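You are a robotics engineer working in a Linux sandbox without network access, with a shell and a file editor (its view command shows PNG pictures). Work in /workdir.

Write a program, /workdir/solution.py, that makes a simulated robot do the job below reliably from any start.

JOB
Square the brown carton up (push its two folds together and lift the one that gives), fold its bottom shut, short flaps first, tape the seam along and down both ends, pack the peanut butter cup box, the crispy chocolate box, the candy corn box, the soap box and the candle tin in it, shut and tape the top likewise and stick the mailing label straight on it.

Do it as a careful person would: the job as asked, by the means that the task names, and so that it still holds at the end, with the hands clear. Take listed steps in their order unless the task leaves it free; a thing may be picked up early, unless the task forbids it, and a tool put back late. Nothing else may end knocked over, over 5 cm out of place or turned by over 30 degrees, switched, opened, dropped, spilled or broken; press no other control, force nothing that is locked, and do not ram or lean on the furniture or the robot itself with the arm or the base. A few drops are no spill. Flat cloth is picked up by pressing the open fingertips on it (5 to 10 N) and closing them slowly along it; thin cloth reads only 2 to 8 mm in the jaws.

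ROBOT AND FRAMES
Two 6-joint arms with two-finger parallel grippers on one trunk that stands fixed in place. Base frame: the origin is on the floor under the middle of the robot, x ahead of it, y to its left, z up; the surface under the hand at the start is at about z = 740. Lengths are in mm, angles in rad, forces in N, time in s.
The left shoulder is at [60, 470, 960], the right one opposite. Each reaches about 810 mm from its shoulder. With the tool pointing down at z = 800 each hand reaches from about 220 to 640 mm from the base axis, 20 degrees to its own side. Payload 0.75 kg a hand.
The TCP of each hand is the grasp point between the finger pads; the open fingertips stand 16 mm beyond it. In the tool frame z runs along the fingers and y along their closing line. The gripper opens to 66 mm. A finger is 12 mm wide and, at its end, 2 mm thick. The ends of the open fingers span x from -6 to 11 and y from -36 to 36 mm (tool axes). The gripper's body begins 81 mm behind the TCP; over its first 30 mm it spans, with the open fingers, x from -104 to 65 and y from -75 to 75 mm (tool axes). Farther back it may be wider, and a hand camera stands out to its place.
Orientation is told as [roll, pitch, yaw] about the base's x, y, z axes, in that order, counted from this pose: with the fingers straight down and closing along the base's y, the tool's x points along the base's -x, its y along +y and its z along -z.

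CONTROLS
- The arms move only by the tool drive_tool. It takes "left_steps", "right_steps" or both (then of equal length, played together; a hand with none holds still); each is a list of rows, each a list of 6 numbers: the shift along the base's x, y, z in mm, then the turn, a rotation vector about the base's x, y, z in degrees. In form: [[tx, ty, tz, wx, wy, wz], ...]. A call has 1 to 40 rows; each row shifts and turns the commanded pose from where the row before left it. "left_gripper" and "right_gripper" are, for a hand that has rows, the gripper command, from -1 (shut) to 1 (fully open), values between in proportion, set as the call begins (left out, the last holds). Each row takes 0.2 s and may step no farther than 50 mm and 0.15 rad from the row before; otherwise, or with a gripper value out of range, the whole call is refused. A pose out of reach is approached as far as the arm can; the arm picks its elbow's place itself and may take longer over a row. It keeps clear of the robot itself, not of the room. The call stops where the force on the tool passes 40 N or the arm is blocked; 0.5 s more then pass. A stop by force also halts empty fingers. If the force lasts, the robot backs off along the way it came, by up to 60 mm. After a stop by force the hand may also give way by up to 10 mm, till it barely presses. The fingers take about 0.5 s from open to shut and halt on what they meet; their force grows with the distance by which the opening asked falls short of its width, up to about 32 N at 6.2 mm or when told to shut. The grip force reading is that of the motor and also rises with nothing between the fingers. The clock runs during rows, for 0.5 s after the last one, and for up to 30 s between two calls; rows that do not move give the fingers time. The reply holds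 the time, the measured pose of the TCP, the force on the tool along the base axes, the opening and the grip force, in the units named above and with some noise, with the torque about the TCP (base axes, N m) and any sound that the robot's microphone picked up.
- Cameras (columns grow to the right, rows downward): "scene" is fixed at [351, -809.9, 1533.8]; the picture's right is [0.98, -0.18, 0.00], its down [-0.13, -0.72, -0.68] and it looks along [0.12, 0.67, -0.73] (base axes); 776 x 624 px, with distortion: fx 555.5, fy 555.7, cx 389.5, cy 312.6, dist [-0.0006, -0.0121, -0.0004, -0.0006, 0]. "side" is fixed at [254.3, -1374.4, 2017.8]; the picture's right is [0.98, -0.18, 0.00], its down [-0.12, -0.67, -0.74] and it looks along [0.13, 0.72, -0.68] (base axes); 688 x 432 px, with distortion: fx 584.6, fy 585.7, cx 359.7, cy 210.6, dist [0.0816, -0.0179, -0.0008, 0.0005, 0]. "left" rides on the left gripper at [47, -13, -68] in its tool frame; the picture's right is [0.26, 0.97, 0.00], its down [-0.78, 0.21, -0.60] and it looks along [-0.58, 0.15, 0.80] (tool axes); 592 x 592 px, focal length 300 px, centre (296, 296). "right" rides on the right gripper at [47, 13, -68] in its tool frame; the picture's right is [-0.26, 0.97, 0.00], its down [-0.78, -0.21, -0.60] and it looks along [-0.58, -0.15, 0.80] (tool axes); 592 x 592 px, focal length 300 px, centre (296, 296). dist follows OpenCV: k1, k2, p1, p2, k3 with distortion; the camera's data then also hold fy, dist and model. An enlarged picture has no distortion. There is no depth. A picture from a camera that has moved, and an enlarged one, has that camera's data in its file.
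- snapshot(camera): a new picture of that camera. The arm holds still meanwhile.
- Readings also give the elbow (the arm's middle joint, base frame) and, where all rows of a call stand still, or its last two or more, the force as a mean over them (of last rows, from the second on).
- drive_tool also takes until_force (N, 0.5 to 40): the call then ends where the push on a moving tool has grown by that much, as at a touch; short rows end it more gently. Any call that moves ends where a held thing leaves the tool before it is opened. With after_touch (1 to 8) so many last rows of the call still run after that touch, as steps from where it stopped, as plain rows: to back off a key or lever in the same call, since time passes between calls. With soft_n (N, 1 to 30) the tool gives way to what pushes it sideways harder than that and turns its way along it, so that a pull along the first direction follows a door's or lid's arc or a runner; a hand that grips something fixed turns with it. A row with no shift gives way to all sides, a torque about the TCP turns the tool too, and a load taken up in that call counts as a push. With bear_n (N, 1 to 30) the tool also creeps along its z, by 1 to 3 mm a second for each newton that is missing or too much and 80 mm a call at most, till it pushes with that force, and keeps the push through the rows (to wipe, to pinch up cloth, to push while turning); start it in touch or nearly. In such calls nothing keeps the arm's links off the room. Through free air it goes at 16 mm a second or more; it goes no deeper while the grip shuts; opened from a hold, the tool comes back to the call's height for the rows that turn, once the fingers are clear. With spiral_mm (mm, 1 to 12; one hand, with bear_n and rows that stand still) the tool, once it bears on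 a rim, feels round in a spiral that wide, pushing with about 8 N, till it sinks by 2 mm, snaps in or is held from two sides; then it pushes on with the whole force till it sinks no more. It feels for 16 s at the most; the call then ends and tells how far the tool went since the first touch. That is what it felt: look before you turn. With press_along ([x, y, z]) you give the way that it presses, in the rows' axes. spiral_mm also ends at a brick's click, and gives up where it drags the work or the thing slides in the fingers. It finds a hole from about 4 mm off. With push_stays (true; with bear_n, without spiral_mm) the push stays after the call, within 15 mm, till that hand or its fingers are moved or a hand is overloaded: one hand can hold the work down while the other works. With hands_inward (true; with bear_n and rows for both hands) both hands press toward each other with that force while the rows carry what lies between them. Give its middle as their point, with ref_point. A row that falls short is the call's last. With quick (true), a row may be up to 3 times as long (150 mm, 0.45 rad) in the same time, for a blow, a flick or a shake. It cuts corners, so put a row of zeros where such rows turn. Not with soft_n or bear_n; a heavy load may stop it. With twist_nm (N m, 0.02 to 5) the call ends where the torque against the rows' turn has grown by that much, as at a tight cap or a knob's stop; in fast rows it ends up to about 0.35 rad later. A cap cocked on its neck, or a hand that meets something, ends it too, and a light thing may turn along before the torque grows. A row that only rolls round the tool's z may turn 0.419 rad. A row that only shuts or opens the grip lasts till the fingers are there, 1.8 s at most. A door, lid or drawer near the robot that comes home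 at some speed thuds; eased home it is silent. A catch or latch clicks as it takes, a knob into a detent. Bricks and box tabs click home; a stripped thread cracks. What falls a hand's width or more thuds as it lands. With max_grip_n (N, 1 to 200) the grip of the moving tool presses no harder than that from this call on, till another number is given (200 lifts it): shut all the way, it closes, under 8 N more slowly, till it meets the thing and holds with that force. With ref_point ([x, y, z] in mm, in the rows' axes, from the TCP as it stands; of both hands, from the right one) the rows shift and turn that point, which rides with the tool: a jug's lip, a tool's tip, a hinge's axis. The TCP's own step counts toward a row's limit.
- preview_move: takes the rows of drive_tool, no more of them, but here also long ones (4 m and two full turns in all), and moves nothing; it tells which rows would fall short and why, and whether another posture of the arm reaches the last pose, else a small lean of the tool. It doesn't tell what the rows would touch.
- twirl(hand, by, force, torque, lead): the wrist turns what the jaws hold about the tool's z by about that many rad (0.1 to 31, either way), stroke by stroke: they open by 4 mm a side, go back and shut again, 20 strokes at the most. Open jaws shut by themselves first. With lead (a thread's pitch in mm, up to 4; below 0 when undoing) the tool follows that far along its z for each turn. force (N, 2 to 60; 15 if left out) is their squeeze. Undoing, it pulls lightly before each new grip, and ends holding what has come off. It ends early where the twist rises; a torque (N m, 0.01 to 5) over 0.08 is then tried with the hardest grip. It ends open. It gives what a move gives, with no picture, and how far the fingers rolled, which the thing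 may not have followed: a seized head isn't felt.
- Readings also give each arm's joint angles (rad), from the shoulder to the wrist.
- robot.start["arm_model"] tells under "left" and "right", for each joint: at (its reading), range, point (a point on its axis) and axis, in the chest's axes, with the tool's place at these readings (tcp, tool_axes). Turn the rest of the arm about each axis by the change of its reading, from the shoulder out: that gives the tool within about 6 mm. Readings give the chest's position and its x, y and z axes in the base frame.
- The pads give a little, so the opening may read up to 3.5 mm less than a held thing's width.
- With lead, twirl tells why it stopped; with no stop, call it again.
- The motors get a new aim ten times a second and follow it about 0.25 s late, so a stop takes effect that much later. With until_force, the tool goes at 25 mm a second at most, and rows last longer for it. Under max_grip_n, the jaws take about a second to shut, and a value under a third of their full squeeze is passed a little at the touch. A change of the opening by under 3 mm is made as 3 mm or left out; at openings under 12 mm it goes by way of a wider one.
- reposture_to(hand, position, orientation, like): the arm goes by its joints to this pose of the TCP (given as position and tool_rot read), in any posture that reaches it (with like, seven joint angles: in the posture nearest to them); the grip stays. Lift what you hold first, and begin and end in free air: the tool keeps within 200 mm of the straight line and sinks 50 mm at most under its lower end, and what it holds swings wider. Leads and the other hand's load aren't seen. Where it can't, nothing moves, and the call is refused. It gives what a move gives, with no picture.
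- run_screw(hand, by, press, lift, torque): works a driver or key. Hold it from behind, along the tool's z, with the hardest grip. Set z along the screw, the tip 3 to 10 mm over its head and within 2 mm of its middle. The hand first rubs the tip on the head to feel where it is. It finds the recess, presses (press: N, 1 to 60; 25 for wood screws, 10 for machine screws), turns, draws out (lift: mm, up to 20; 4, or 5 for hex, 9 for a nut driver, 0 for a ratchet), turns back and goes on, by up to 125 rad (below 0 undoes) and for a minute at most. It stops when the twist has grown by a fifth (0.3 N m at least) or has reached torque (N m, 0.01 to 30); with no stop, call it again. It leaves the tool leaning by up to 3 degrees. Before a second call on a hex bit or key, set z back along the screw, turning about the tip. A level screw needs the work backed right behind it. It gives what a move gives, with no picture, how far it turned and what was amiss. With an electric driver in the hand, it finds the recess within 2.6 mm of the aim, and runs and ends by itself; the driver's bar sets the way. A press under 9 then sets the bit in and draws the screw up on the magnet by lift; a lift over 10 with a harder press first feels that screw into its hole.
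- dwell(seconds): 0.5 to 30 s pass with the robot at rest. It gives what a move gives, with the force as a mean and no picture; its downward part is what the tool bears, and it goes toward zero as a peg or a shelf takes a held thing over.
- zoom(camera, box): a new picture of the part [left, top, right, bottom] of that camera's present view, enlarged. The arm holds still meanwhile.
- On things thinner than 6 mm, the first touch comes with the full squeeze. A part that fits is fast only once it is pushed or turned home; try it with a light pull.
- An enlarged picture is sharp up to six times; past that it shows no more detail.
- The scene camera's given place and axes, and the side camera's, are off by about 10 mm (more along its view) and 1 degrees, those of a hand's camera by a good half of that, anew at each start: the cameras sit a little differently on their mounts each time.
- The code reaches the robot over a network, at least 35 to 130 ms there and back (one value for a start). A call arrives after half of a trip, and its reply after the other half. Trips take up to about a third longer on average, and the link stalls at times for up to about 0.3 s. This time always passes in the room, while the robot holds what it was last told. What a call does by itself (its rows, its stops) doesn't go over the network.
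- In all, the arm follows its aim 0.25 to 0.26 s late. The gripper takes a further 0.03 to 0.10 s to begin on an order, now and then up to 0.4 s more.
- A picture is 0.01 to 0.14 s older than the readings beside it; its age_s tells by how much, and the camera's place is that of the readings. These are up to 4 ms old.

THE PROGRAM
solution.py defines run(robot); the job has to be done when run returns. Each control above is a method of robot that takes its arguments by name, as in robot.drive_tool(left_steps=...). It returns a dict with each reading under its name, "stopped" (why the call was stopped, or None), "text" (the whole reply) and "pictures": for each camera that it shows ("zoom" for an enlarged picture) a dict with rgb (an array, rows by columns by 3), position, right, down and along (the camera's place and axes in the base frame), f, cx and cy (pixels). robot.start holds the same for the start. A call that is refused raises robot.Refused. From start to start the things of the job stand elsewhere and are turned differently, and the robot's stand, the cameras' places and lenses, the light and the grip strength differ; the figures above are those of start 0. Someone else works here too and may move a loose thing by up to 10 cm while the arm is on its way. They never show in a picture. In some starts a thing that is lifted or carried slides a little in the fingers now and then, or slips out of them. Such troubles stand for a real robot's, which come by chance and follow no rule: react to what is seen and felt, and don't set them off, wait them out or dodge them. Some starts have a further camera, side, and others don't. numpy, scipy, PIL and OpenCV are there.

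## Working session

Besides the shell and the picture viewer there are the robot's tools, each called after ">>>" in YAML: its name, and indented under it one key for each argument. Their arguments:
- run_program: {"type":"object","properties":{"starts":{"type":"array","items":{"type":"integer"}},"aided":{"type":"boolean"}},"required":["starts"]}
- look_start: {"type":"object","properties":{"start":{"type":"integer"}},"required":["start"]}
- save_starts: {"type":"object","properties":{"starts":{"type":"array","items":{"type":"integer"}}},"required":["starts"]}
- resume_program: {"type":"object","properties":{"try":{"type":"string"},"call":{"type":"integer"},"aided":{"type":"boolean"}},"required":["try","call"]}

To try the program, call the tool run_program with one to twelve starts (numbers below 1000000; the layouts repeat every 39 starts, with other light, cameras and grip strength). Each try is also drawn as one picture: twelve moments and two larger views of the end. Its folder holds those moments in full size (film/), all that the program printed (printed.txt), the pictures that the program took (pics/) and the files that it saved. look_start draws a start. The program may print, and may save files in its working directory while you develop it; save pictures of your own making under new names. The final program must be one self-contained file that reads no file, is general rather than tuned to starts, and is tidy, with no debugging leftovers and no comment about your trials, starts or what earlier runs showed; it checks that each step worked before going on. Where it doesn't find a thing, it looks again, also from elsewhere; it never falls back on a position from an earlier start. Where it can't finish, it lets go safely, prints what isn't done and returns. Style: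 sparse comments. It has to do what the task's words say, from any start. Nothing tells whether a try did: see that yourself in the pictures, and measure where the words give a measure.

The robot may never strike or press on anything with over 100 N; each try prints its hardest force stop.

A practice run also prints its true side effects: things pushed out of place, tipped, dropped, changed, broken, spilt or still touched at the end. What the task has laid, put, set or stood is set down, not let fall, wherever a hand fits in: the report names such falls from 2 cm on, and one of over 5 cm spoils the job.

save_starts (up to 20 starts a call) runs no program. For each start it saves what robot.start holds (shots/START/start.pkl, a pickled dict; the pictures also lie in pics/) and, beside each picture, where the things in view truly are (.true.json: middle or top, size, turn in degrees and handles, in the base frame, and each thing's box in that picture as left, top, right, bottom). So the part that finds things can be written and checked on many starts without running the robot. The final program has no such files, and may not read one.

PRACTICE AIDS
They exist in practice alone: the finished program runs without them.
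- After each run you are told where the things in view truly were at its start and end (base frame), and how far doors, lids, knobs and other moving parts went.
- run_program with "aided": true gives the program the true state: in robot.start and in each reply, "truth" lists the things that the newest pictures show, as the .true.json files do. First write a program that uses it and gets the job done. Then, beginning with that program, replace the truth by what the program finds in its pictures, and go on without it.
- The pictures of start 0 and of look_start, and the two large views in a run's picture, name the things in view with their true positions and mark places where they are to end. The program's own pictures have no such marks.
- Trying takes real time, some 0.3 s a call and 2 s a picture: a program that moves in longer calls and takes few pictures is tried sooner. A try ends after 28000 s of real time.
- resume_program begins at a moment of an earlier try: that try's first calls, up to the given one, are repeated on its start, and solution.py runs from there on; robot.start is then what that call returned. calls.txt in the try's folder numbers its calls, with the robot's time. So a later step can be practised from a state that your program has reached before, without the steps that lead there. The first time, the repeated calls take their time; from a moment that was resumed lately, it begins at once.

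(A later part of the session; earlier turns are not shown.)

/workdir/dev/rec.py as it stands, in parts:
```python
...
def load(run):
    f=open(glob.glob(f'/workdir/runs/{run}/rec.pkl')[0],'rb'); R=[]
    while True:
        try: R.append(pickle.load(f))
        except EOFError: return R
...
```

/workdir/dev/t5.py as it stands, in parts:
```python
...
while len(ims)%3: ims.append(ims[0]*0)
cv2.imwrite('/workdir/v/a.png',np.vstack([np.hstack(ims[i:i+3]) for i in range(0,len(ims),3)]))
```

View /workdir/runs/117_start175/film.png

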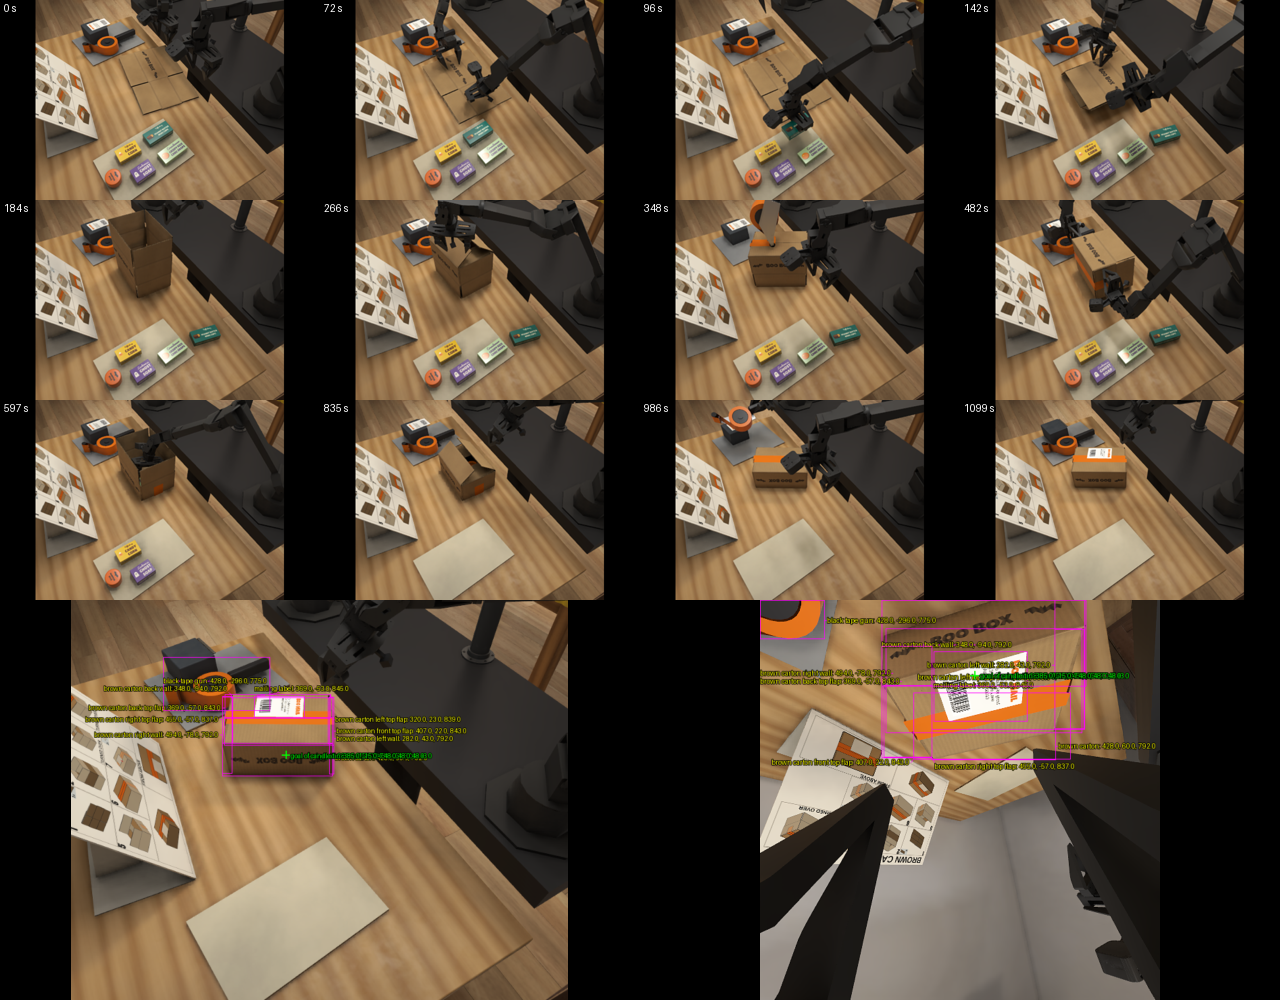

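```bash
cd /workdir && head -5 runs/117_start169/calls.txt; grep -c . runs/117_start169/calls.txt; ls runs/117_start169/pics | grep png | tr '\n' ' '; cat runs/117_start169/pics/568_right.json | head -40
```

```text
1 2.4 s reposture_to
2 4.0 s reposture_to
3 4.8 s drive_tool
4 4.8 s snapshot
5 4.9 s snapshot
517
000_left.png 000_right.png 000_scene.png 000_side.png 004_left.png 005_right.png 008_left.png 009_right.png 011_left.png 012_right.png 015_left.png 016_right.png 018_left.png 019_right.png 022_left.png 023_right.png 025_left.png 026_right.png 030_left.png 031_right.png 045_left.png 046_right.png 072_left.png 073_right.png 087_left.png 088_right.png 103_left.png 104_right.png 115_left.png 116_right.png 128_left.png 129_right.png 131_right.png 133_right.png 143_left.png 144_right.png 199_left.png 200_right.png 203_left.png 204_right.png 216_left.png 217_right.png 230_left.png 231_right.png 245_left.png 246_right.png 249_left.png 255_left.png 264_left.png 278_left.png 282_left.png 283_right.png 285_left.png 290_left.png 304_left.png 319_left.png 323_left.png 324_right.png 326_left.png 330_left.png 345_left.png 349_left.png 350_right.png 352_left.png 358_left.png 373_left.png 377_left.png 378_right.png 381_left.png 386_left.png 402_left.png 406_left.png 407_right.png 416_left.png 417_right.png 438_left.png 439_right.png 449_left.png 450_right.png 452_right.png 454_right.png 464_left.png 465_right.png 522_left.png 523_right.png 525_left.png 526_right.png 528_right.png 539_left.png 540_right.png 555_left.png 556_right.png 567_left.png 568_right.png {"position": [287.3, -246.7, 1093.0], "right": [-0.7226, 0.6775, 0.1375], "down": [0.3614, 0.2007, 0.9106], "along": [0.5893, 0.7077, -0.3898], "f": 299.6, "cx": 296.0, "cy": 296.0, "age_s": 0.089}
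```

```bash
cd /workdir && cat > dev/ends.py <<'EOF'
"""ends.py RUN starts...: the end-wall views after each taping and the last view"""
import sys,glob,json,os,cv2,numpy as np
run=sys.argv[1]; rows=[]
for s in sys.argv[2:]:
    d=f'/workdir/runs/{run}_start{s}'
    P=sorted(glob.glob(d+'/pics/*_left.png')+glob.glob(d+'/pics/*_right.png'))[2:]
    J=[json.load(open(p[:-4]+'.json')) for p in P]
    # end views: a left/right pair with low cameras that follow a pair within 5 calls
    N=[int(os.path.basename(p)[:3]) for p in P]
    idx=[i for i in range(2,len(P)-1) if 'left' in P[i] and 'right' in P[i+1] and N[i+1]==N[i]+1 and 'left' in P[i-2] and N[i-1]==N[i-2]+1 and N[i]-N[i-1]<=4 and N[i]>100]
    ims=[P[j] for i in idx[-2:] for j in(i,i+1)]+[P[-2]]
    out=[]
    for p in ims:
        im=cv2.imread(p)[::-1,::-1][170:592,60:530].copy(); im=cv2.resize(im,(282,253),interpolation=cv2.INTER_AREA)
        cv2.putText(im,s+' '+os.path.basename(p)[:-4],(3,14),0,0.5,(0,255,0),1); out.append(im)
    while len(out)<5: out.append(out[0]*0)
    rows.append(np.hstack(out)); print(s,len(idx))
cv2.imwrite('/workdir/v/a.png',np.vstack(rows))
EOF
python3 dev/ends.py 117 169 170 171 172 173 174
```

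```text
169 2
170 2
171 2
172 2
173 2
174 2
```

View /workdir/v/a.png

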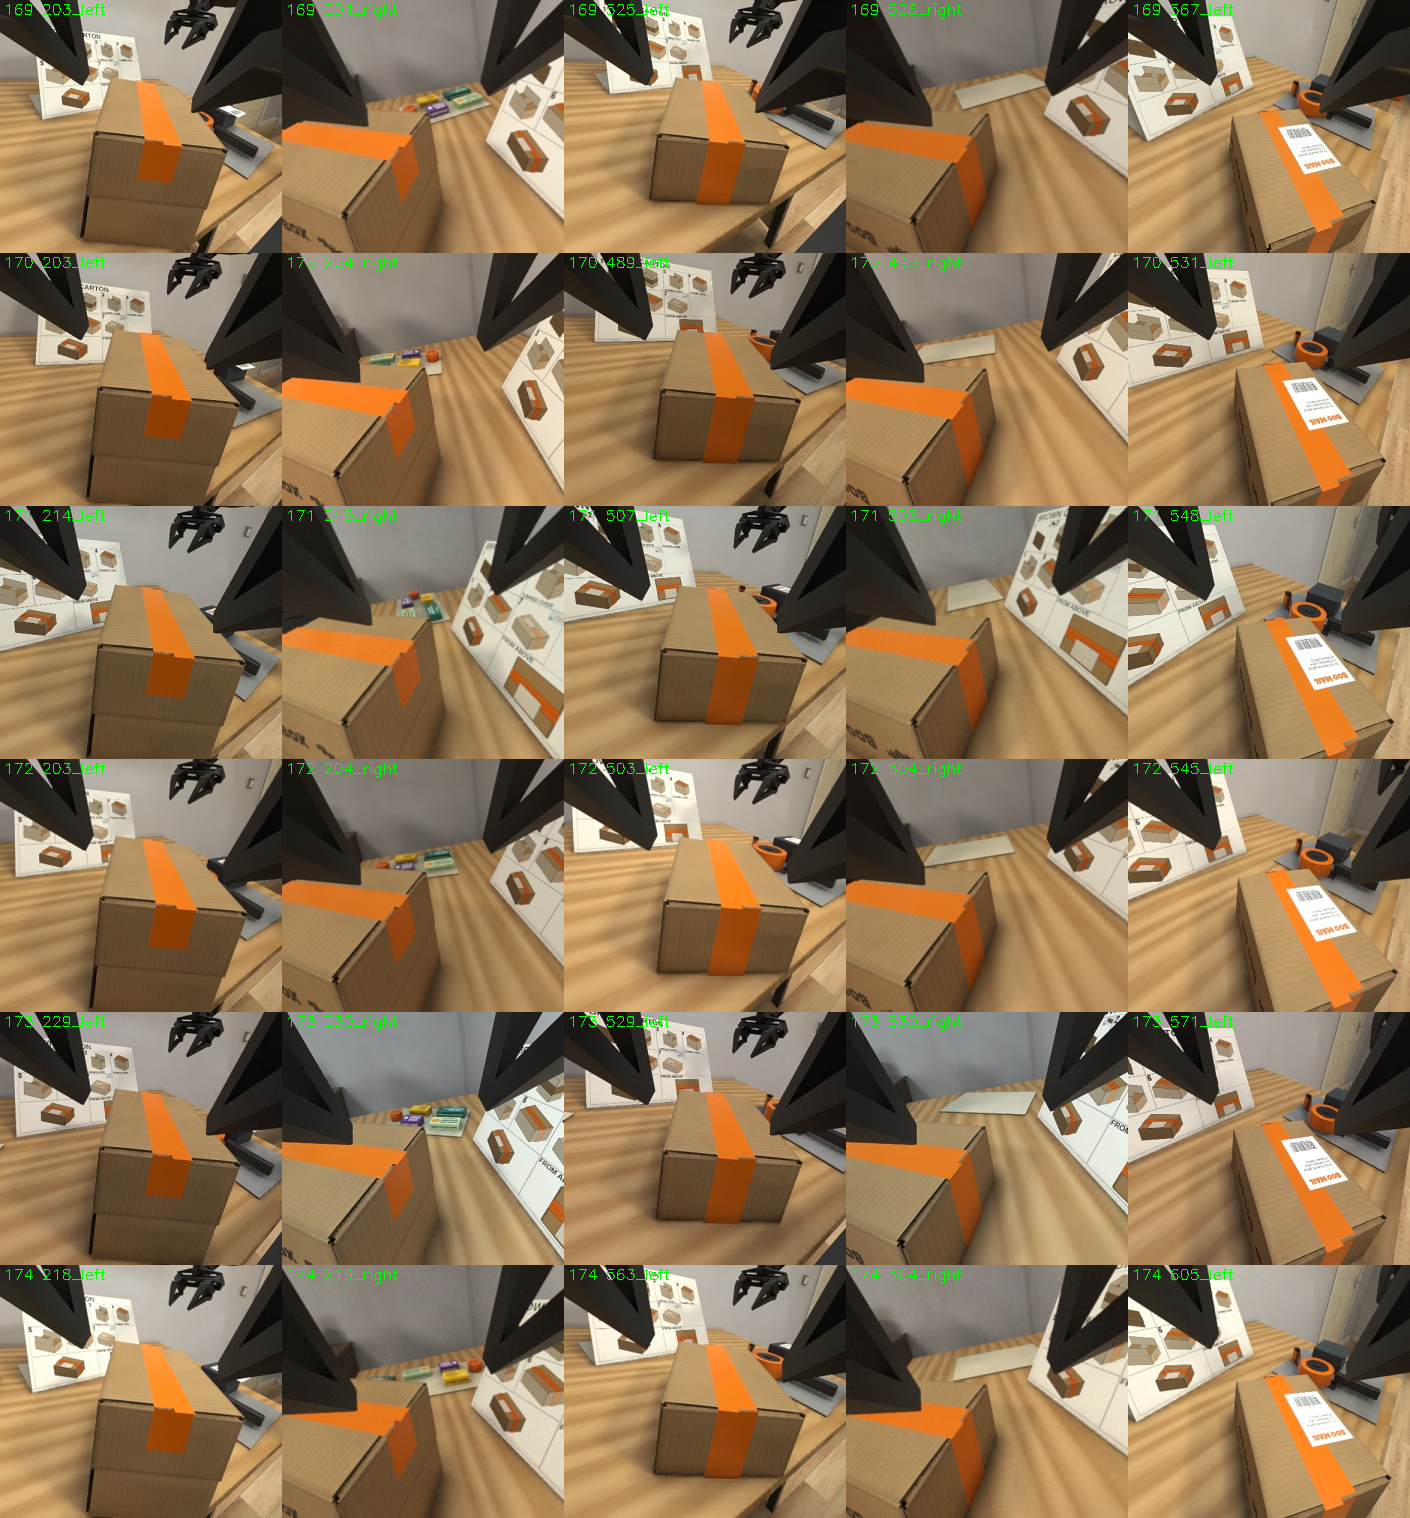

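```bash
cd /workdir && python3 dev/ends.py 117 175 176 177 178 179 180
```

```text
175 2
176 2
177 2
178 2
179 2
180 2
```

View /workdir/v/a.png

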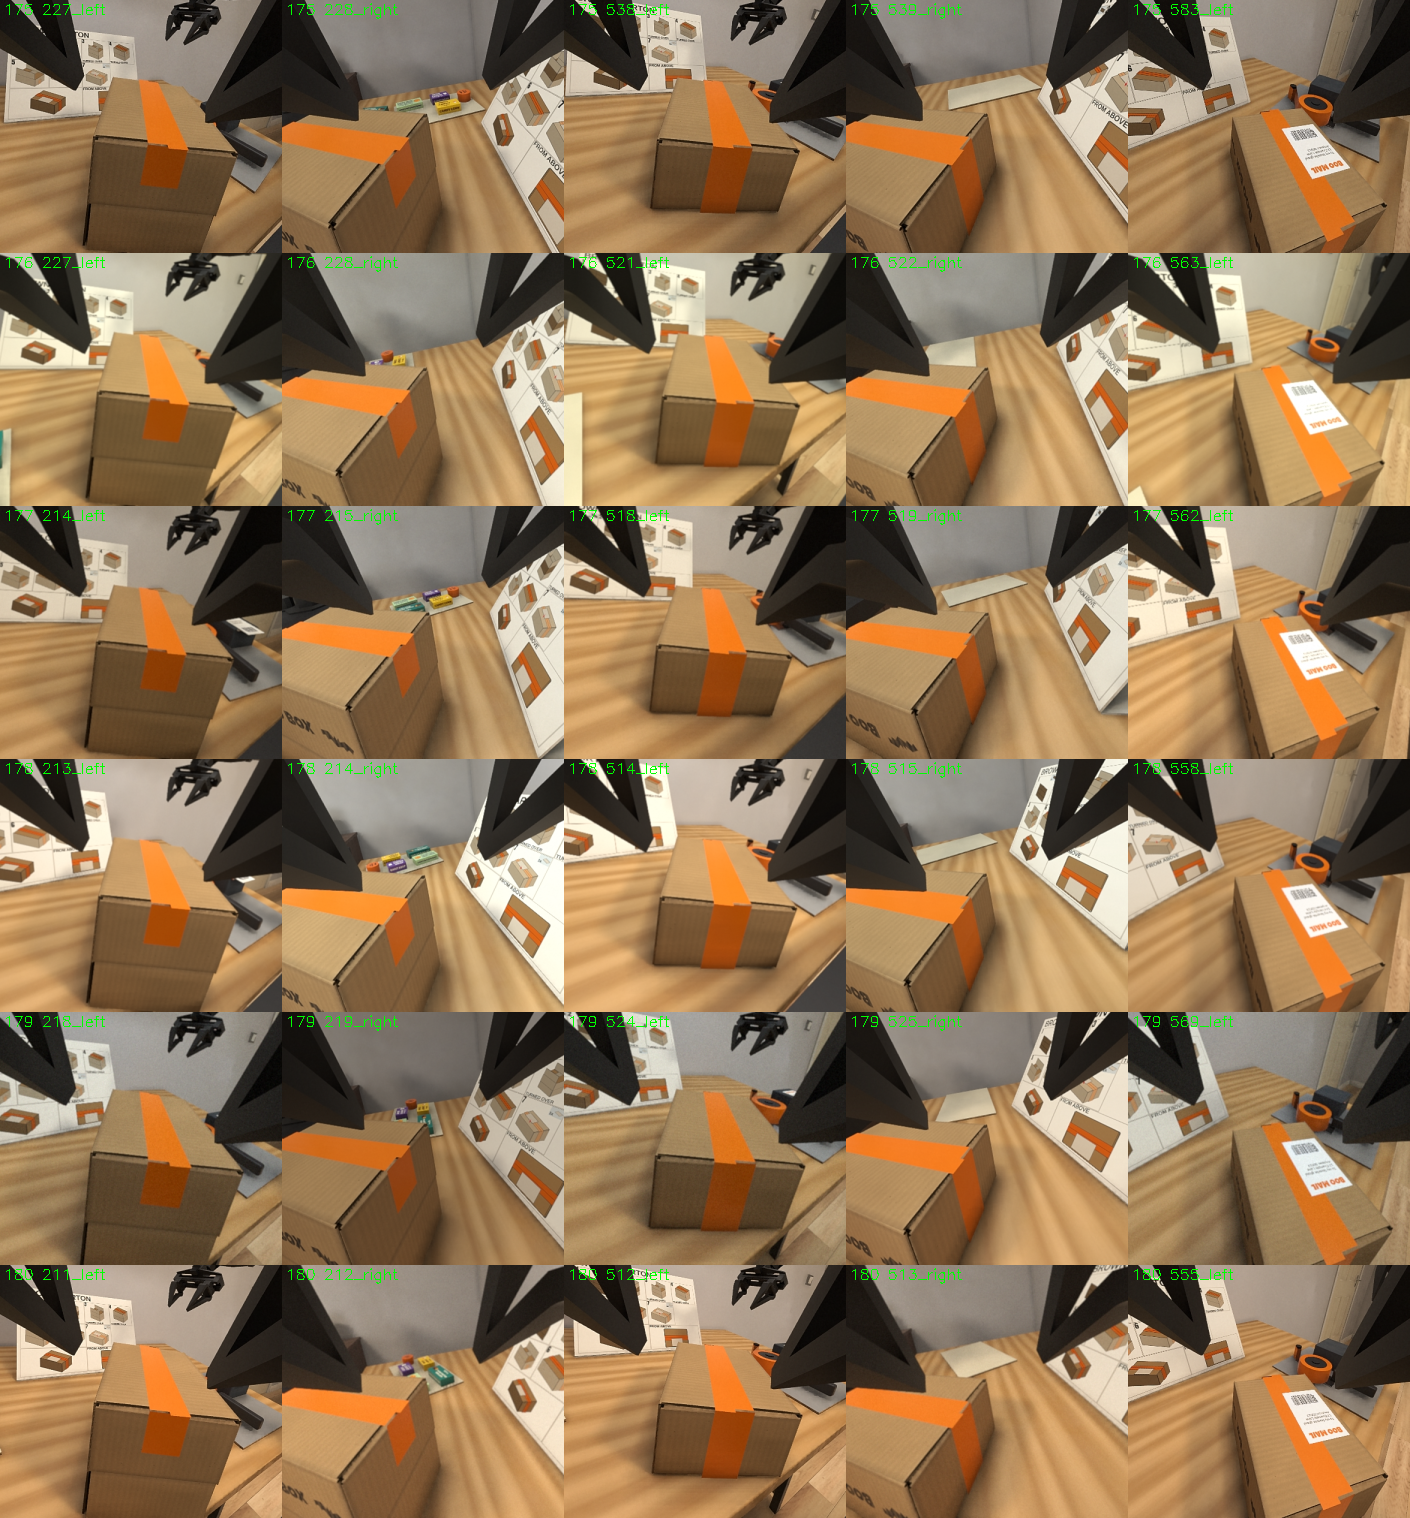

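>>> run_program:
  starts: [181,182,183,184,185,186,187,188,189,190,191,192]

```text
start 181: the program ran to its end; ended at 1016 s after 493 calls; force stops 0; side effects: none; picture: runs/118_start181/film.png
truly, at the start (base frame, mm): brown carton middle [391.0, 37.0, 742.0], turned -76.0 degrees; peanut butter cup box middle [445.0, 409.0, 760.0], turned 145.0 degrees; brown carton inside top [347.0, 27.0, 829.0], turned -76.0 degrees; crispy chocolate box middle [499.0, 485.0, 759.0], turned 147.0 degrees; candy corn box middle [556.0, 331.0, 761.0], turned 142.0 degrees; soap box middle [605.0, 410.0, 761.0], turned 145.0 degrees; candle tin middle [660.0, 326.0, 764.0], turned 55.0 degrees; mailing label middle [444.0, -474.0, 821.0], turned -93.0 degrees; brown carton front bottom flap middle [299.0, 15.0, 742.0], turned to 0.0 degrees (shut 90.0, open 0.0); brown carton left bottom flap middle [295.0, 50.0, 749.0], turned to 0.0 degrees (shut 90.0, open 0.0); brown carton left wall middle [382.0, 71.0, 749.0], turned to 2.0 degrees (shut 90.0, open 0.0); brown carton back bottom flap middle [339.0, -150.0, 752.0], turned to -0.1 degrees (shut 90.0, open 0.0); brown carton back wall middle [430.0, -128.0, 752.0], turned to 178.0 degrees (shut 90.0, open 0.0); brown carton right bottom flap middle [351.0, -183.0, 745.0], turned to 0.4 degrees (shut 90.0, open 0.0); brown carton front top flap middle [482.0, 59.0, 742.0], turned to 0.1 degrees (shut 90.0, open 0.0); brown carton left top flap middle [470.0, 92.0, 749.0], turned to 0.0 degrees (shut 90.0, open 0.0)
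truly, at the end (base frame, mm): brown carton middle [437.0, 57.0, 792.0], turned -30.0 degrees; peanut butter cup box middle [355.0, -39.0, 760.0], turned 152.0 degrees; brown carton inside top [394.0, -18.0, 748.0], turned -30.0 degrees; candy corn box middle [379.0, 37.0, 788.0], turned 150.0 degrees; soap box middle [326.0, -13.0, 792.0], turned 149.0 degrees; candle tin middle [382.0, -47.0, 791.0], turned 15.0 degrees; mailing label middle [393.0, -61.0, 845.0], turned 59.0 degrees; brown carton back top flap middle [377.0, -58.0, 843.0], turned to 90.1 degrees (shut 90.0, open 0.0); brown carton left top flap middle [329.0, 22.0, 839.0], turned to 89.9 degrees (shut 90.0, open 0.0); brown carton front top flap middle [416.0, 20.0, 843.0], turned to 90.1 degrees (shut 90.0, open 0.0); brown carton back wall middle [355.0, -96.0, 792.0], turned to 92.2 degrees (shut 90.0, open 0.0); brown carton right top flap middle [463.0, -60.0, 838.0], turned to 92.0 degrees (shut 90.0, open 0.0); brown carton left wall middle [291.0, 42.0, 792.0], turned to 87.8 degrees (shut 90.0, open 0.0); brown carton right wall middle [501.0, -81.0, 792.0], turned to 87.8 degrees (shut 90.0, open 0.0); brown carton left bottom flap middle [329.0, 22.0, 745.0], turned to 89.7 degrees (shut 90.0, open 0.0); brown carton back bottom flap middle [377.0, -58.0, 742.0], turned to 90.0 degrees (shut 90.0, open 0.0)
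truly, parts that move: brown carton front bottom flap turns from 90 (shut) to 0 (open) degrees: 0 at the start, 0 to 90.4 on the way, 90 at the end; brown carton left bottom flap turns from 90 (shut) to 0 (open) degrees: 0 at the start, -0.2 to 155.9 on the way, 89.7 at the end; brown carton left wall turns from 90 (shut) to 0 (open) degrees: 2 at the start, 2 to 135 on the way, 87.8 at the end; brown carton back bottom flap turns from 90 (shut) to 0 (open) degrees: -0.1 at the start, -0.3 to 90.4 on the way, 90 at the end; brown carton back wall turns from 90 (shut) to 0 (open) degrees: 178 at the start, 45 to 178 on the way, 92.2 at the end; brown carton right bottom flap turns from 90 (shut) to 0 (open) degrees: 0.4 at the start, -0.2 to 155.5 on the way, 90.3 at the end; brown carton front top flap turns from 90 (shut) to 0 (open) degrees: 0.1 at the start, 0.1 to 90.3 on the way, 90.1 at the end; brown carton left top flap turns from 90 (shut) to 0 (open) degrees: 0 at the start, 0 to 103.5 on the way, 89.9 at the end
The label is 0.4 degrees off straight.
The job is done.

start 182: the program ran to its end; ended at 1150 s after 578 calls; force stops 0; side effects: none; picture: runs/118_start182/film.png
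truly, at the start (base frame, mm): brown carton middle [435.0, 164.0, 742.0], turned -85.0 degrees; peanut butter cup box middle [408.0, 413.0, 760.0], turned -156.0 degrees; brown carton inside top [391.0, 161.0, 828.0], turned -85.0 degrees; crispy chocolate box middle [371.0, 498.0, 759.0], turned -154.0 degrees; candy corn box middle [532.0, 468.0, 761.0], turned -159.0 degrees; soap box middle [489.0, 551.0, 761.0], turned -156.0 degrees; candle tin middle [590.0, 554.0, 764.0], turned 114.0 degrees; mailing label middle [407.0, -358.0, 821.0], turned -94.0 degrees; brown carton back bottom flap middle [357.0, -13.0, 752.0], turned to 0.0 degrees (shut 90.0, open 0.0); brown carton front bottom flap middle [342.0, 156.0, 742.0], turned to 0.0 degrees (shut 90.0, open 0.0); brown carton back wall middle [450.0, -5.0, 752.0], turned to 178.0 degrees (shut 90.0, open 0.0); brown carton left bottom flap middle [343.0, 192.0, 749.0], turned to 0.0 degrees (shut 90.0, open 0.0); brown carton left wall middle [432.0, 199.0, 749.0], turned to 2.0 degrees (shut 90.0, open 0.0); brown carton back top flap middle [544.0, 3.0, 752.0], turned to 0.0 degrees (shut 90.0, open 0.0); black tape gun middle [412.0, -216.0, 775.0], turned -4.0 degrees; brown carton front top flap middle [529.0, 173.0, 742.0], turned to 0.0 degrees (shut 90.0, open 0.0)
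truly, at the end (base frame, mm): brown carton middle [374.0, 100.0, 792.0], turned -25.0 degrees; peanut butter cup box middle [298.0, -6.0, 761.0], turned 157.0 degrees; brown carton inside top [337.0, 21.0, 748.0], turned -25.0 degrees; crispy chocolate box middle [315.0, 71.0, 760.0], turned 156.0 degrees; candy corn box middle [318.0, 73.0, 788.0], turned 156.0 degrees; soap box middle [271.0, 16.0, 791.0], turned 157.0 degrees; candle tin middle [330.0, -11.0, 791.0], turned 80.0 degrees; mailing label middle [324.0, -16.0, 845.0], turned 64.0 degrees; brown carton back top flap middle [325.0, -21.0, 843.0], turned to 90.2 degrees (shut 90.0, open 0.0); brown carton front top flap middle [356.0, 60.0, 843.0], turned to 90.1 degrees (shut 90.0, open 0.0); brown carton left top flap middle [269.0, 54.0, 839.0], turned to 89.9 degrees (shut 90.0, open 0.0); brown carton back wall middle [306.0, -60.0, 792.0], turned to 92.2 degrees (shut 90.0, open 0.0); brown carton right top flap middle [411.0, -15.0, 837.0], turned to 92.3 degrees (shut 90.0, open 0.0); brown carton left wall middle [230.0, 71.0, 792.0], turned to 87.8 degrees (shut 90.0, open 0.0); black tape gun middle [418.0, -219.0, 775.0], turned -5.0 degrees; brown carton right wall middle [450.0, -32.0, 792.0], turned to 87.8 degrees (shut 90.0, open 0.0)
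truly, parts that move: brown carton back bottom flap turns from 90 (shut) to 0 (open) degrees: 0 at the start, 0 to 90.5 on the way, 90 at the end; brown carton front bottom flap turns from 90 (shut) to 0 (open) degrees: 0 at the start, 0 to 90.5 on the way, 90 at the end; brown carton back wall turns from 90 (shut) to 0 (open) degrees: 178 at the start, 45 to 178 on the way, 92.2 at the end; brown carton left bottom flap turns from 90 (shut) to 0 (open) degrees: 0 at the start, -0.8 to 156.2 on the way, 89.7 at the end; brown carton left wall turns from 90 (shut) to 0 (open) degrees: 2 at the start, 2 to 135 on the way, 87.8 at the end; brown carton back top flap turns from 90 (shut) to 0 (open) degrees: 0 at the start, -1.2 to 90.3 on the way, 90.2 at the end; brown carton front top flap turns from 90 (shut) to 0 (open) degrees: 0 at the start, 0 to 90.3 on the way, 90.1 at the end; brown carton left top flap turns from 90 (shut) to 0 (open) degrees: 0 at the start, -1.1 to 101.5 on the way, 89.9 at the end
Trying to square the carton up: the fold does not give
Trying to square the carton up: the fold does not give
The label is 0.7 degrees off straight.
The job is done.

start 183: the program ran to its end; ended at 1019 s after 518 calls; force stops 0; side effects: none; picture: runs/118_start183/film.png
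truly, at the start (base frame, mm): brown carton middle [467.0, 90.0, 742.0], turned -116.0 degrees; peanut butter cup box middle [474.0, 353.0, 760.0], turned -172.0 degrees; brown carton inside top [427.0, 110.0, 828.0], turned -116.0 degrees; crispy chocolate box middle [462.0, 445.0, 759.0], turned -170.0 degrees; candy corn box middle [608.0, 371.0, 761.0], turned -175.0 degrees; soap box middle [590.0, 463.0, 761.0], turned -172.0 degrees; candle tin middle [688.0, 438.0, 764.0], turned 98.0 degrees; mailing label middle [479.0, -468.0, 821.0], turned -82.0 degrees; brown carton back bottom flap middle [308.0, -21.0, 752.0], turned to 0.0 degrees (shut 90.0, open 0.0); brown carton back wall middle [392.0, -62.0, 752.0], turned to 178.0 degrees (shut 90.0, open 0.0); brown carton back top flap middle [477.0, -103.0, 752.0], turned to 0.0 degrees (shut 90.0, open 0.0); brown carton front bottom flap middle [382.0, 132.0, 742.0], turned to 0.0 degrees (shut 90.0, open 0.0); brown carton left bottom flap middle [401.0, 161.0, 749.0], turned to 0.0 degrees (shut 90.0, open 0.0); treat board middle [562.0, 410.0, 743.0], turned 98.0 degrees; brown carton left wall middle [482.0, 122.0, 749.0], turned to 2.0 degrees (shut 90.0, open 0.0); brown carton front top flap middle [551.0, 49.0, 742.0], turned to 0.0 degrees (shut 90.0, open 0.0)
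truly, at the end (base frame, mm): brown carton middle [438.0, 57.0, 792.0], turned -31.0 degrees; peanut butter cup box middle [353.0, -34.0, 761.0], turned 152.0 degrees; brown carton inside top [394.0, -17.0, 748.0], turned -31.0 degrees; crispy chocolate box middle [381.0, 37.0, 760.0], turned 150.0 degrees; candy corn box middle [378.0, 36.0, 788.0], turned 149.0 degrees; soap box middle [326.0, -13.0, 792.0], turned 149.0 degrees; candle tin middle [388.0, -51.0, 790.0], turned 45.0 degrees; mailing label middle [380.0, -57.0, 845.0], turned 60.0 degrees; brown carton back top flap middle [377.0, -58.0, 843.0], turned to 90.1 degrees (shut 90.0, open 0.0); brown carton left top flap middle [330.0, 22.0, 839.0], turned to 89.9 degrees (shut 90.0, open 0.0); brown carton front top flap middle [416.0, 20.0, 843.0], turned to 90.2 degrees (shut 90.0, open 0.0); brown carton back wall middle [355.0, -95.0, 792.0], turned to 92.2 degrees (shut 90.0, open 0.0); brown carton right top flap middle [464.0, -60.0, 837.0], turned to 92.4 degrees (shut 90.0, open 0.0); brown carton left wall middle [292.0, 43.0, 792.0], turned to 87.8 degrees (shut 90.0, open 0.0); brown carton right wall middle [501.0, -81.0, 792.0], turned to 87.8 degrees (shut 90.0, open 0.0); brown carton left bottom flap middle [330.0, 22.0, 745.0], turned to 89.7 degrees (shut 90.0, open 0.0)
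truly, parts that move: brown carton back bottom flap turns from 90 (shut) to 0 (open) degrees: 0 at the start, 0 to 90.5 on the way, 90 at the end; brown carton back wall turns from 90 (shut) to 0 (open) degrees: 178 at the start, 45 to 178 on the way, 92.2 at the end; brown carton back top flap turns from 90 (shut) to 0 (open) degrees: 0 at the start, -0.5 to 90.3 on the way, 90.1 at the end; brown carton front bottom flap turns from 90 (shut) to 0 (open) degrees: 0 at the start, 0 to 90.5 on the way, 90 at the end; brown carton left bottom flap turns from 90 (shut) to 0 (open) degrees: 0 at the start, -0.3 to 155 on the way, 89.7 at the end; brown carton left wall turns from 90 (shut) to 0 (open) degrees: 2 at the start, 2 to 135 on the way, 87.8 at the end; brown carton front top flap turns from 90 (shut) to 0 (open) degrees: 0 at the start, -0.1 to 90.3 on the way, 90.2 at the end; brown carton left top flap turns from 90 (shut) to 0 (open) degrees: 0 at the start, -0.3 to 101.1 on the way, 89.9 at the end
The label is 0.3 degrees off straight.
The job is done.

start 184: the program ran to its end; ended at 1138 s after 561 calls; force stops 0; side effects: none; picture: runs/118_start184/film.png
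truly, at the start (base frame, mm): brown carton middle [382.0, 215.0, 742.0], turned -97.0 degrees; peanut butter cup box middle [345.0, 498.0, 760.0], turned 164.0 degrees; brown carton inside top [338.0, 220.0, 828.0], turned -97.0 degrees; crispy chocolate box middle [371.0, 588.0, 759.0], turned 166.0 degrees; candy corn box middle [475.0, 462.0, 761.0], turned 161.0 degrees; soap box middle [496.0, 553.0, 761.0], turned 164.0 degrees; candle tin middle [575.0, 491.0, 764.0], turned 74.0 degrees; mailing label middle [435.0, -316.0, 821.0], turned -88.0 degrees; brown carton back bottom flap middle [269.0, 57.0, 752.0], turned to 0.0 degrees (shut 90.0, open 0.0); brown carton right bottom flap middle [269.0, 22.0, 745.0], turned to -0.0 degrees (shut 90.0, open 0.0); brown carton back wall middle [362.0, 46.0, 752.0], turned to 178.0 degrees (shut 90.0, open 0.0); brown carton left bottom flap middle [297.0, 260.0, 749.0], turned to 0.0 degrees (shut 90.0, open 0.0); brown carton back top flap middle [455.0, 35.0, 752.0], turned to 0.0 degrees (shut 90.0, open 0.0); brown carton right top flap middle [447.0, 1.0, 745.0], turned to -0.0 degrees (shut 90.0, open 0.0); brown carton front bottom flap middle [289.0, 226.0, 742.0], turned to 0.0 degrees (shut 90.0, open 0.0); brown carton left wall middle [386.0, 250.0, 749.0], turned to 2.0 degrees (shut 90.0, open 0.0)
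truly, at the end (base frame, mm): brown carton middle [365.0, 117.0, 792.0], turned -21.0 degrees; peanut butter cup box middle [300.0, 9.0, 760.0], turned 161.0 degrees; brown carton inside top [334.0, 36.0, 748.0], turned -21.0 degrees; crispy chocolate box middle [312.0, 85.0, 760.0], turned 159.0 degrees; candy corn box middle [313.0, 84.0, 788.0], turned 159.0 degrees; soap box middle [267.0, 27.0, 791.0], turned 160.0 degrees; candle tin middle [332.0, 2.0, 791.0], turned 51.0 degrees; mailing label middle [324.0, -3.0, 845.0], turned 69.0 degrees; brown carton back top flap middle [324.0, -7.0, 843.0], turned to 90.2 degrees (shut 90.0, open 0.0); brown carton front top flap middle [349.0, 77.0, 843.0], turned to 90.2 degrees (shut 90.0, open 0.0); brown carton left top flap middle [264.0, 65.0, 839.0], turned to 89.9 degrees (shut 90.0, open 0.0); brown carton back wall middle [309.0, -47.0, 792.0], turned to 92.2 degrees (shut 90.0, open 0.0); brown carton right top flap middle [410.0, 6.0, 837.0], turned to 92.3 degrees (shut 90.0, open 0.0); brown carton left wall middle [223.0, 78.0, 792.0], turned to 87.8 degrees (shut 90.0, open 0.0); black tape gun middle [425.0, -175.0, 775.0], turned 2.0 degrees; brown carton right wall middle [451.0, -8.0, 792.0], turned to 87.8 degrees (shut 90.0, open 0.0)
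truly, parts that move: brown carton back bottom flap turns from 90 (shut) to 0 (open) degrees: 0 at the start, 0 to 90.4 on the way, 90 at the end; brown carton right bottom flap turns from 90 (shut) to 0 (open) degrees: -0 at the start, -4.1 to 154.3 on the way, 89.7 at the end; brown carton back wall turns from 90 (shut) to 0 (open) degrees: 178 at the start, 45 to 178 on the way, 92.2 at the end; brown carton left bottom flap turns from 90 (shut) to 0 (open) degrees: 0 at the start, -3.6 to 155 on the way, 89.7 at the end; brown carton back top flap turns from 90 (shut) to 0 (open) degrees: 0 at the start, -1 to 90.3 on the way, 90.2 at the end; brown carton right top flap turns from 90 (shut) to 0 (open) degrees: -0 at the start, -0.4 to 152.4 on the way, 92.3 at the end; brown carton front bottom flap turns from 90 (shut) to 0 (open) degrees: 0 at the start, 0 to 90.4 on the way, 90 at the end; brown carton left wall turns from 90 (shut) to 0 (open) degrees: 2 at the start, 2 to 135 on the way, 87.8 at the end
Trying to tape the bottom: stopped in row 15 (right hand): the held thing left the tool; the commanded pose is now the measured one
The label is 0.6 degrees off straight.
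The job is done.

start 185: the program ran to its end; ended at 1047 s after 515 calls; force stops 0; side effects: none; picture: runs/118_start185/film.png
truly, at the start (base frame, mm): brown carton middle [439.0, 75.0, 742.0], turned -90.0 degrees; peanut butter cup box middle [608.0, 418.0, 760.0], turned 15.0 degrees; brown carton inside top [394.0, 75.0, 828.0], turned -90.0 degrees; crispy chocolate box middle [632.0, 328.0, 759.0], turned 17.0 degrees; candy corn box middle [477.0, 382.0, 761.0], turned 12.0 degrees; soap box middle [507.0, 293.0, 761.0], turned 15.0 degrees; candle tin middle [407.0, 305.0, 764.0], turned -75.0 degrees; mailing label middle [464.0, -469.0, 821.0], turned -90.0 degrees; brown carton back bottom flap middle [345.0, -95.0, 752.0], turned to 0.0 degrees (shut 90.0, open 0.0); brown carton right bottom flap middle [349.0, -130.0, 745.0], turned to -0.0 degrees (shut 90.0, open 0.0); brown carton back wall middle [439.0, -95.0, 752.0], turned to 178.0 degrees (shut 90.0, open 0.0); brown carton right wall middle [439.0, -130.0, 745.0], turned to 2.0 degrees (shut 90.0, open 0.0); treat board middle [528.0, 349.0, 743.0], turned -75.0 degrees; brown carton front bottom flap middle [345.0, 75.0, 742.0], turned to 0.0 degrees (shut 90.0, open 0.0); brown carton left wall middle [439.0, 110.0, 749.0], turned to 2.0 degrees (shut 90.0, open 0.0); brown carton left bottom flap middle [349.0, 110.0, 749.0], turned to 0.0 degrees (shut 90.0, open 0.0)
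truly, at the end (base frame, mm): brown carton middle [436.0, 62.0, 792.0], turned -30.0 degrees; peanut butter cup box middle [351.0, -34.0, 761.0], turned -28.0 degrees; brown carton inside top [393.0, -13.0, 748.0], turned -30.0 degrees; crispy chocolate box middle [380.0, 40.0, 760.0], turned -30.0 degrees; candy corn box middle [379.0, 39.0, 788.0], turned -30.0 degrees; soap box middle [326.0, -11.0, 792.0], turned -30.0 degrees; candle tin middle [384.0, -46.0, 791.0], turned -129.0 degrees; mailing label middle [379.0, -52.0, 845.0], turned 59.0 degrees; brown carton left top flap middle [328.0, 26.0, 839.0], turned to 89.9 degrees (shut 90.0, open 0.0); brown carton back top flap middle [376.0, -54.0, 843.0], turned to 90.2 degrees (shut 90.0, open 0.0); brown carton front top flap middle [415.0, 24.0, 843.0], turned to 90.2 degrees (shut 90.0, open 0.0); brown carton back wall middle [355.0, -91.0, 792.0], turned to 92.2 degrees (shut 90.0, open 0.0); brown carton right top flap middle [463.0, -56.0, 837.0], turned to 93.1 degrees (shut 90.0, open 0.0); brown carton left wall middle [290.0, 47.0, 792.0], turned to 87.8 degrees (shut 90.0, open 0.0); brown carton right wall middle [501.0, -76.0, 792.0], turned to 87.8 degrees (shut 90.0, open 0.0); brown carton left bottom flap middle [328.0, 26.0, 745.0], turned to 89.7 degrees (shut 90.0, open 0.0)
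truly, parts that move: brown carton back bottom flap turns from 90 (shut) to 0 (open) degrees: 0 at the start, 0 to 90.6 on the way, 90 at the end; brown carton right bottom flap turns from 90 (shut) to 0 (open) degrees: -0 at the start, -0 to 156.4 on the way, 90.7 at the end; brown carton back wall turns from 90 (shut) to 0 (open) degrees: 178 at the start, 45 to 178 on the way, 92.2 at the end; brown carton right wall turns from 90 (shut) to 0 (open) degrees: 2 at the start, 2 to 135 on the way, 87.8 at the end; brown carton front bottom flap turns from 90 (shut) to 0 (open) degrees: 0 at the start, 0 to 90.5 on the way, 90 at the end; brown carton left wall turns from 90 (shut) to 0 (open) degrees: 2 at the start, 2 to 135 on the way, 87.8 at the end; brown carton left bottom flap turns from 90 (shut) to 0 (open) degrees: 0 at the start, -0.1 to 155.3 on the way, 89.7 at the end; brown carton back top flap turns from 90 (shut) to 0 (open) degrees: 0 at the start, 0 to 90.3 on the way, 90.2 at the end
The label is 0.9 degrees off straight.
The job is done.

start 186: the program ran to its end; ended at 1025 s after 488 calls; force stops 0; side effects: none; picture: runs/118_start186/film.png
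truly, at the start (base frame, mm): brown carton middle [439.0, 75.0, 742.0], turned -90.0 degrees; peanut butter cup box middle [393.0, 330.0, 760.0], turned -157.0 degrees; brown carton inside top [394.0, 75.0, 828.0], turned -90.0 degrees; crispy chocolate box middle [357.0, 415.0, 759.0], turned -155.0 degrees; candy corn box middle [517.0, 382.0, 761.0], turned -160.0 degrees; soap box middle [477.0, 466.0, 761.0], turned -157.0 degrees; candle tin middle [577.0, 467.0, 764.0], turned 113.0 degrees; mailing label middle [464.0, -469.0, 821.0], turned -90.0 degrees; brown carton front bottom flap middle [345.0, 75.0, 742.0], turned to 0.0 degrees (shut 90.0, open 0.0); brown carton left bottom flap middle [349.0, 110.0, 749.0], turned to 0.0 degrees (shut 90.0, open 0.0); brown carton back bottom flap middle [345.0, -95.0, 752.0], turned to 0.0 degrees (shut 90.0, open 0.0); brown carton left wall middle [439.0, 110.0, 749.0], turned to 2.0 degrees (shut 90.0, open 0.0); brown carton back wall middle [439.0, -95.0, 752.0], turned to 178.0 degrees (shut 90.0, open 0.0); brown carton right bottom flap middle [349.0, -130.0, 745.0], turned to -0.0 degrees (shut 90.0, open 0.0); brown carton right wall middle [439.0, -130.0, 745.0], turned to 2.0 degrees (shut 90.0, open 0.0); brown carton front top flap middle [533.0, 75.0, 742.0], turned to 0.0 degrees (shut 90.0, open 0.0)
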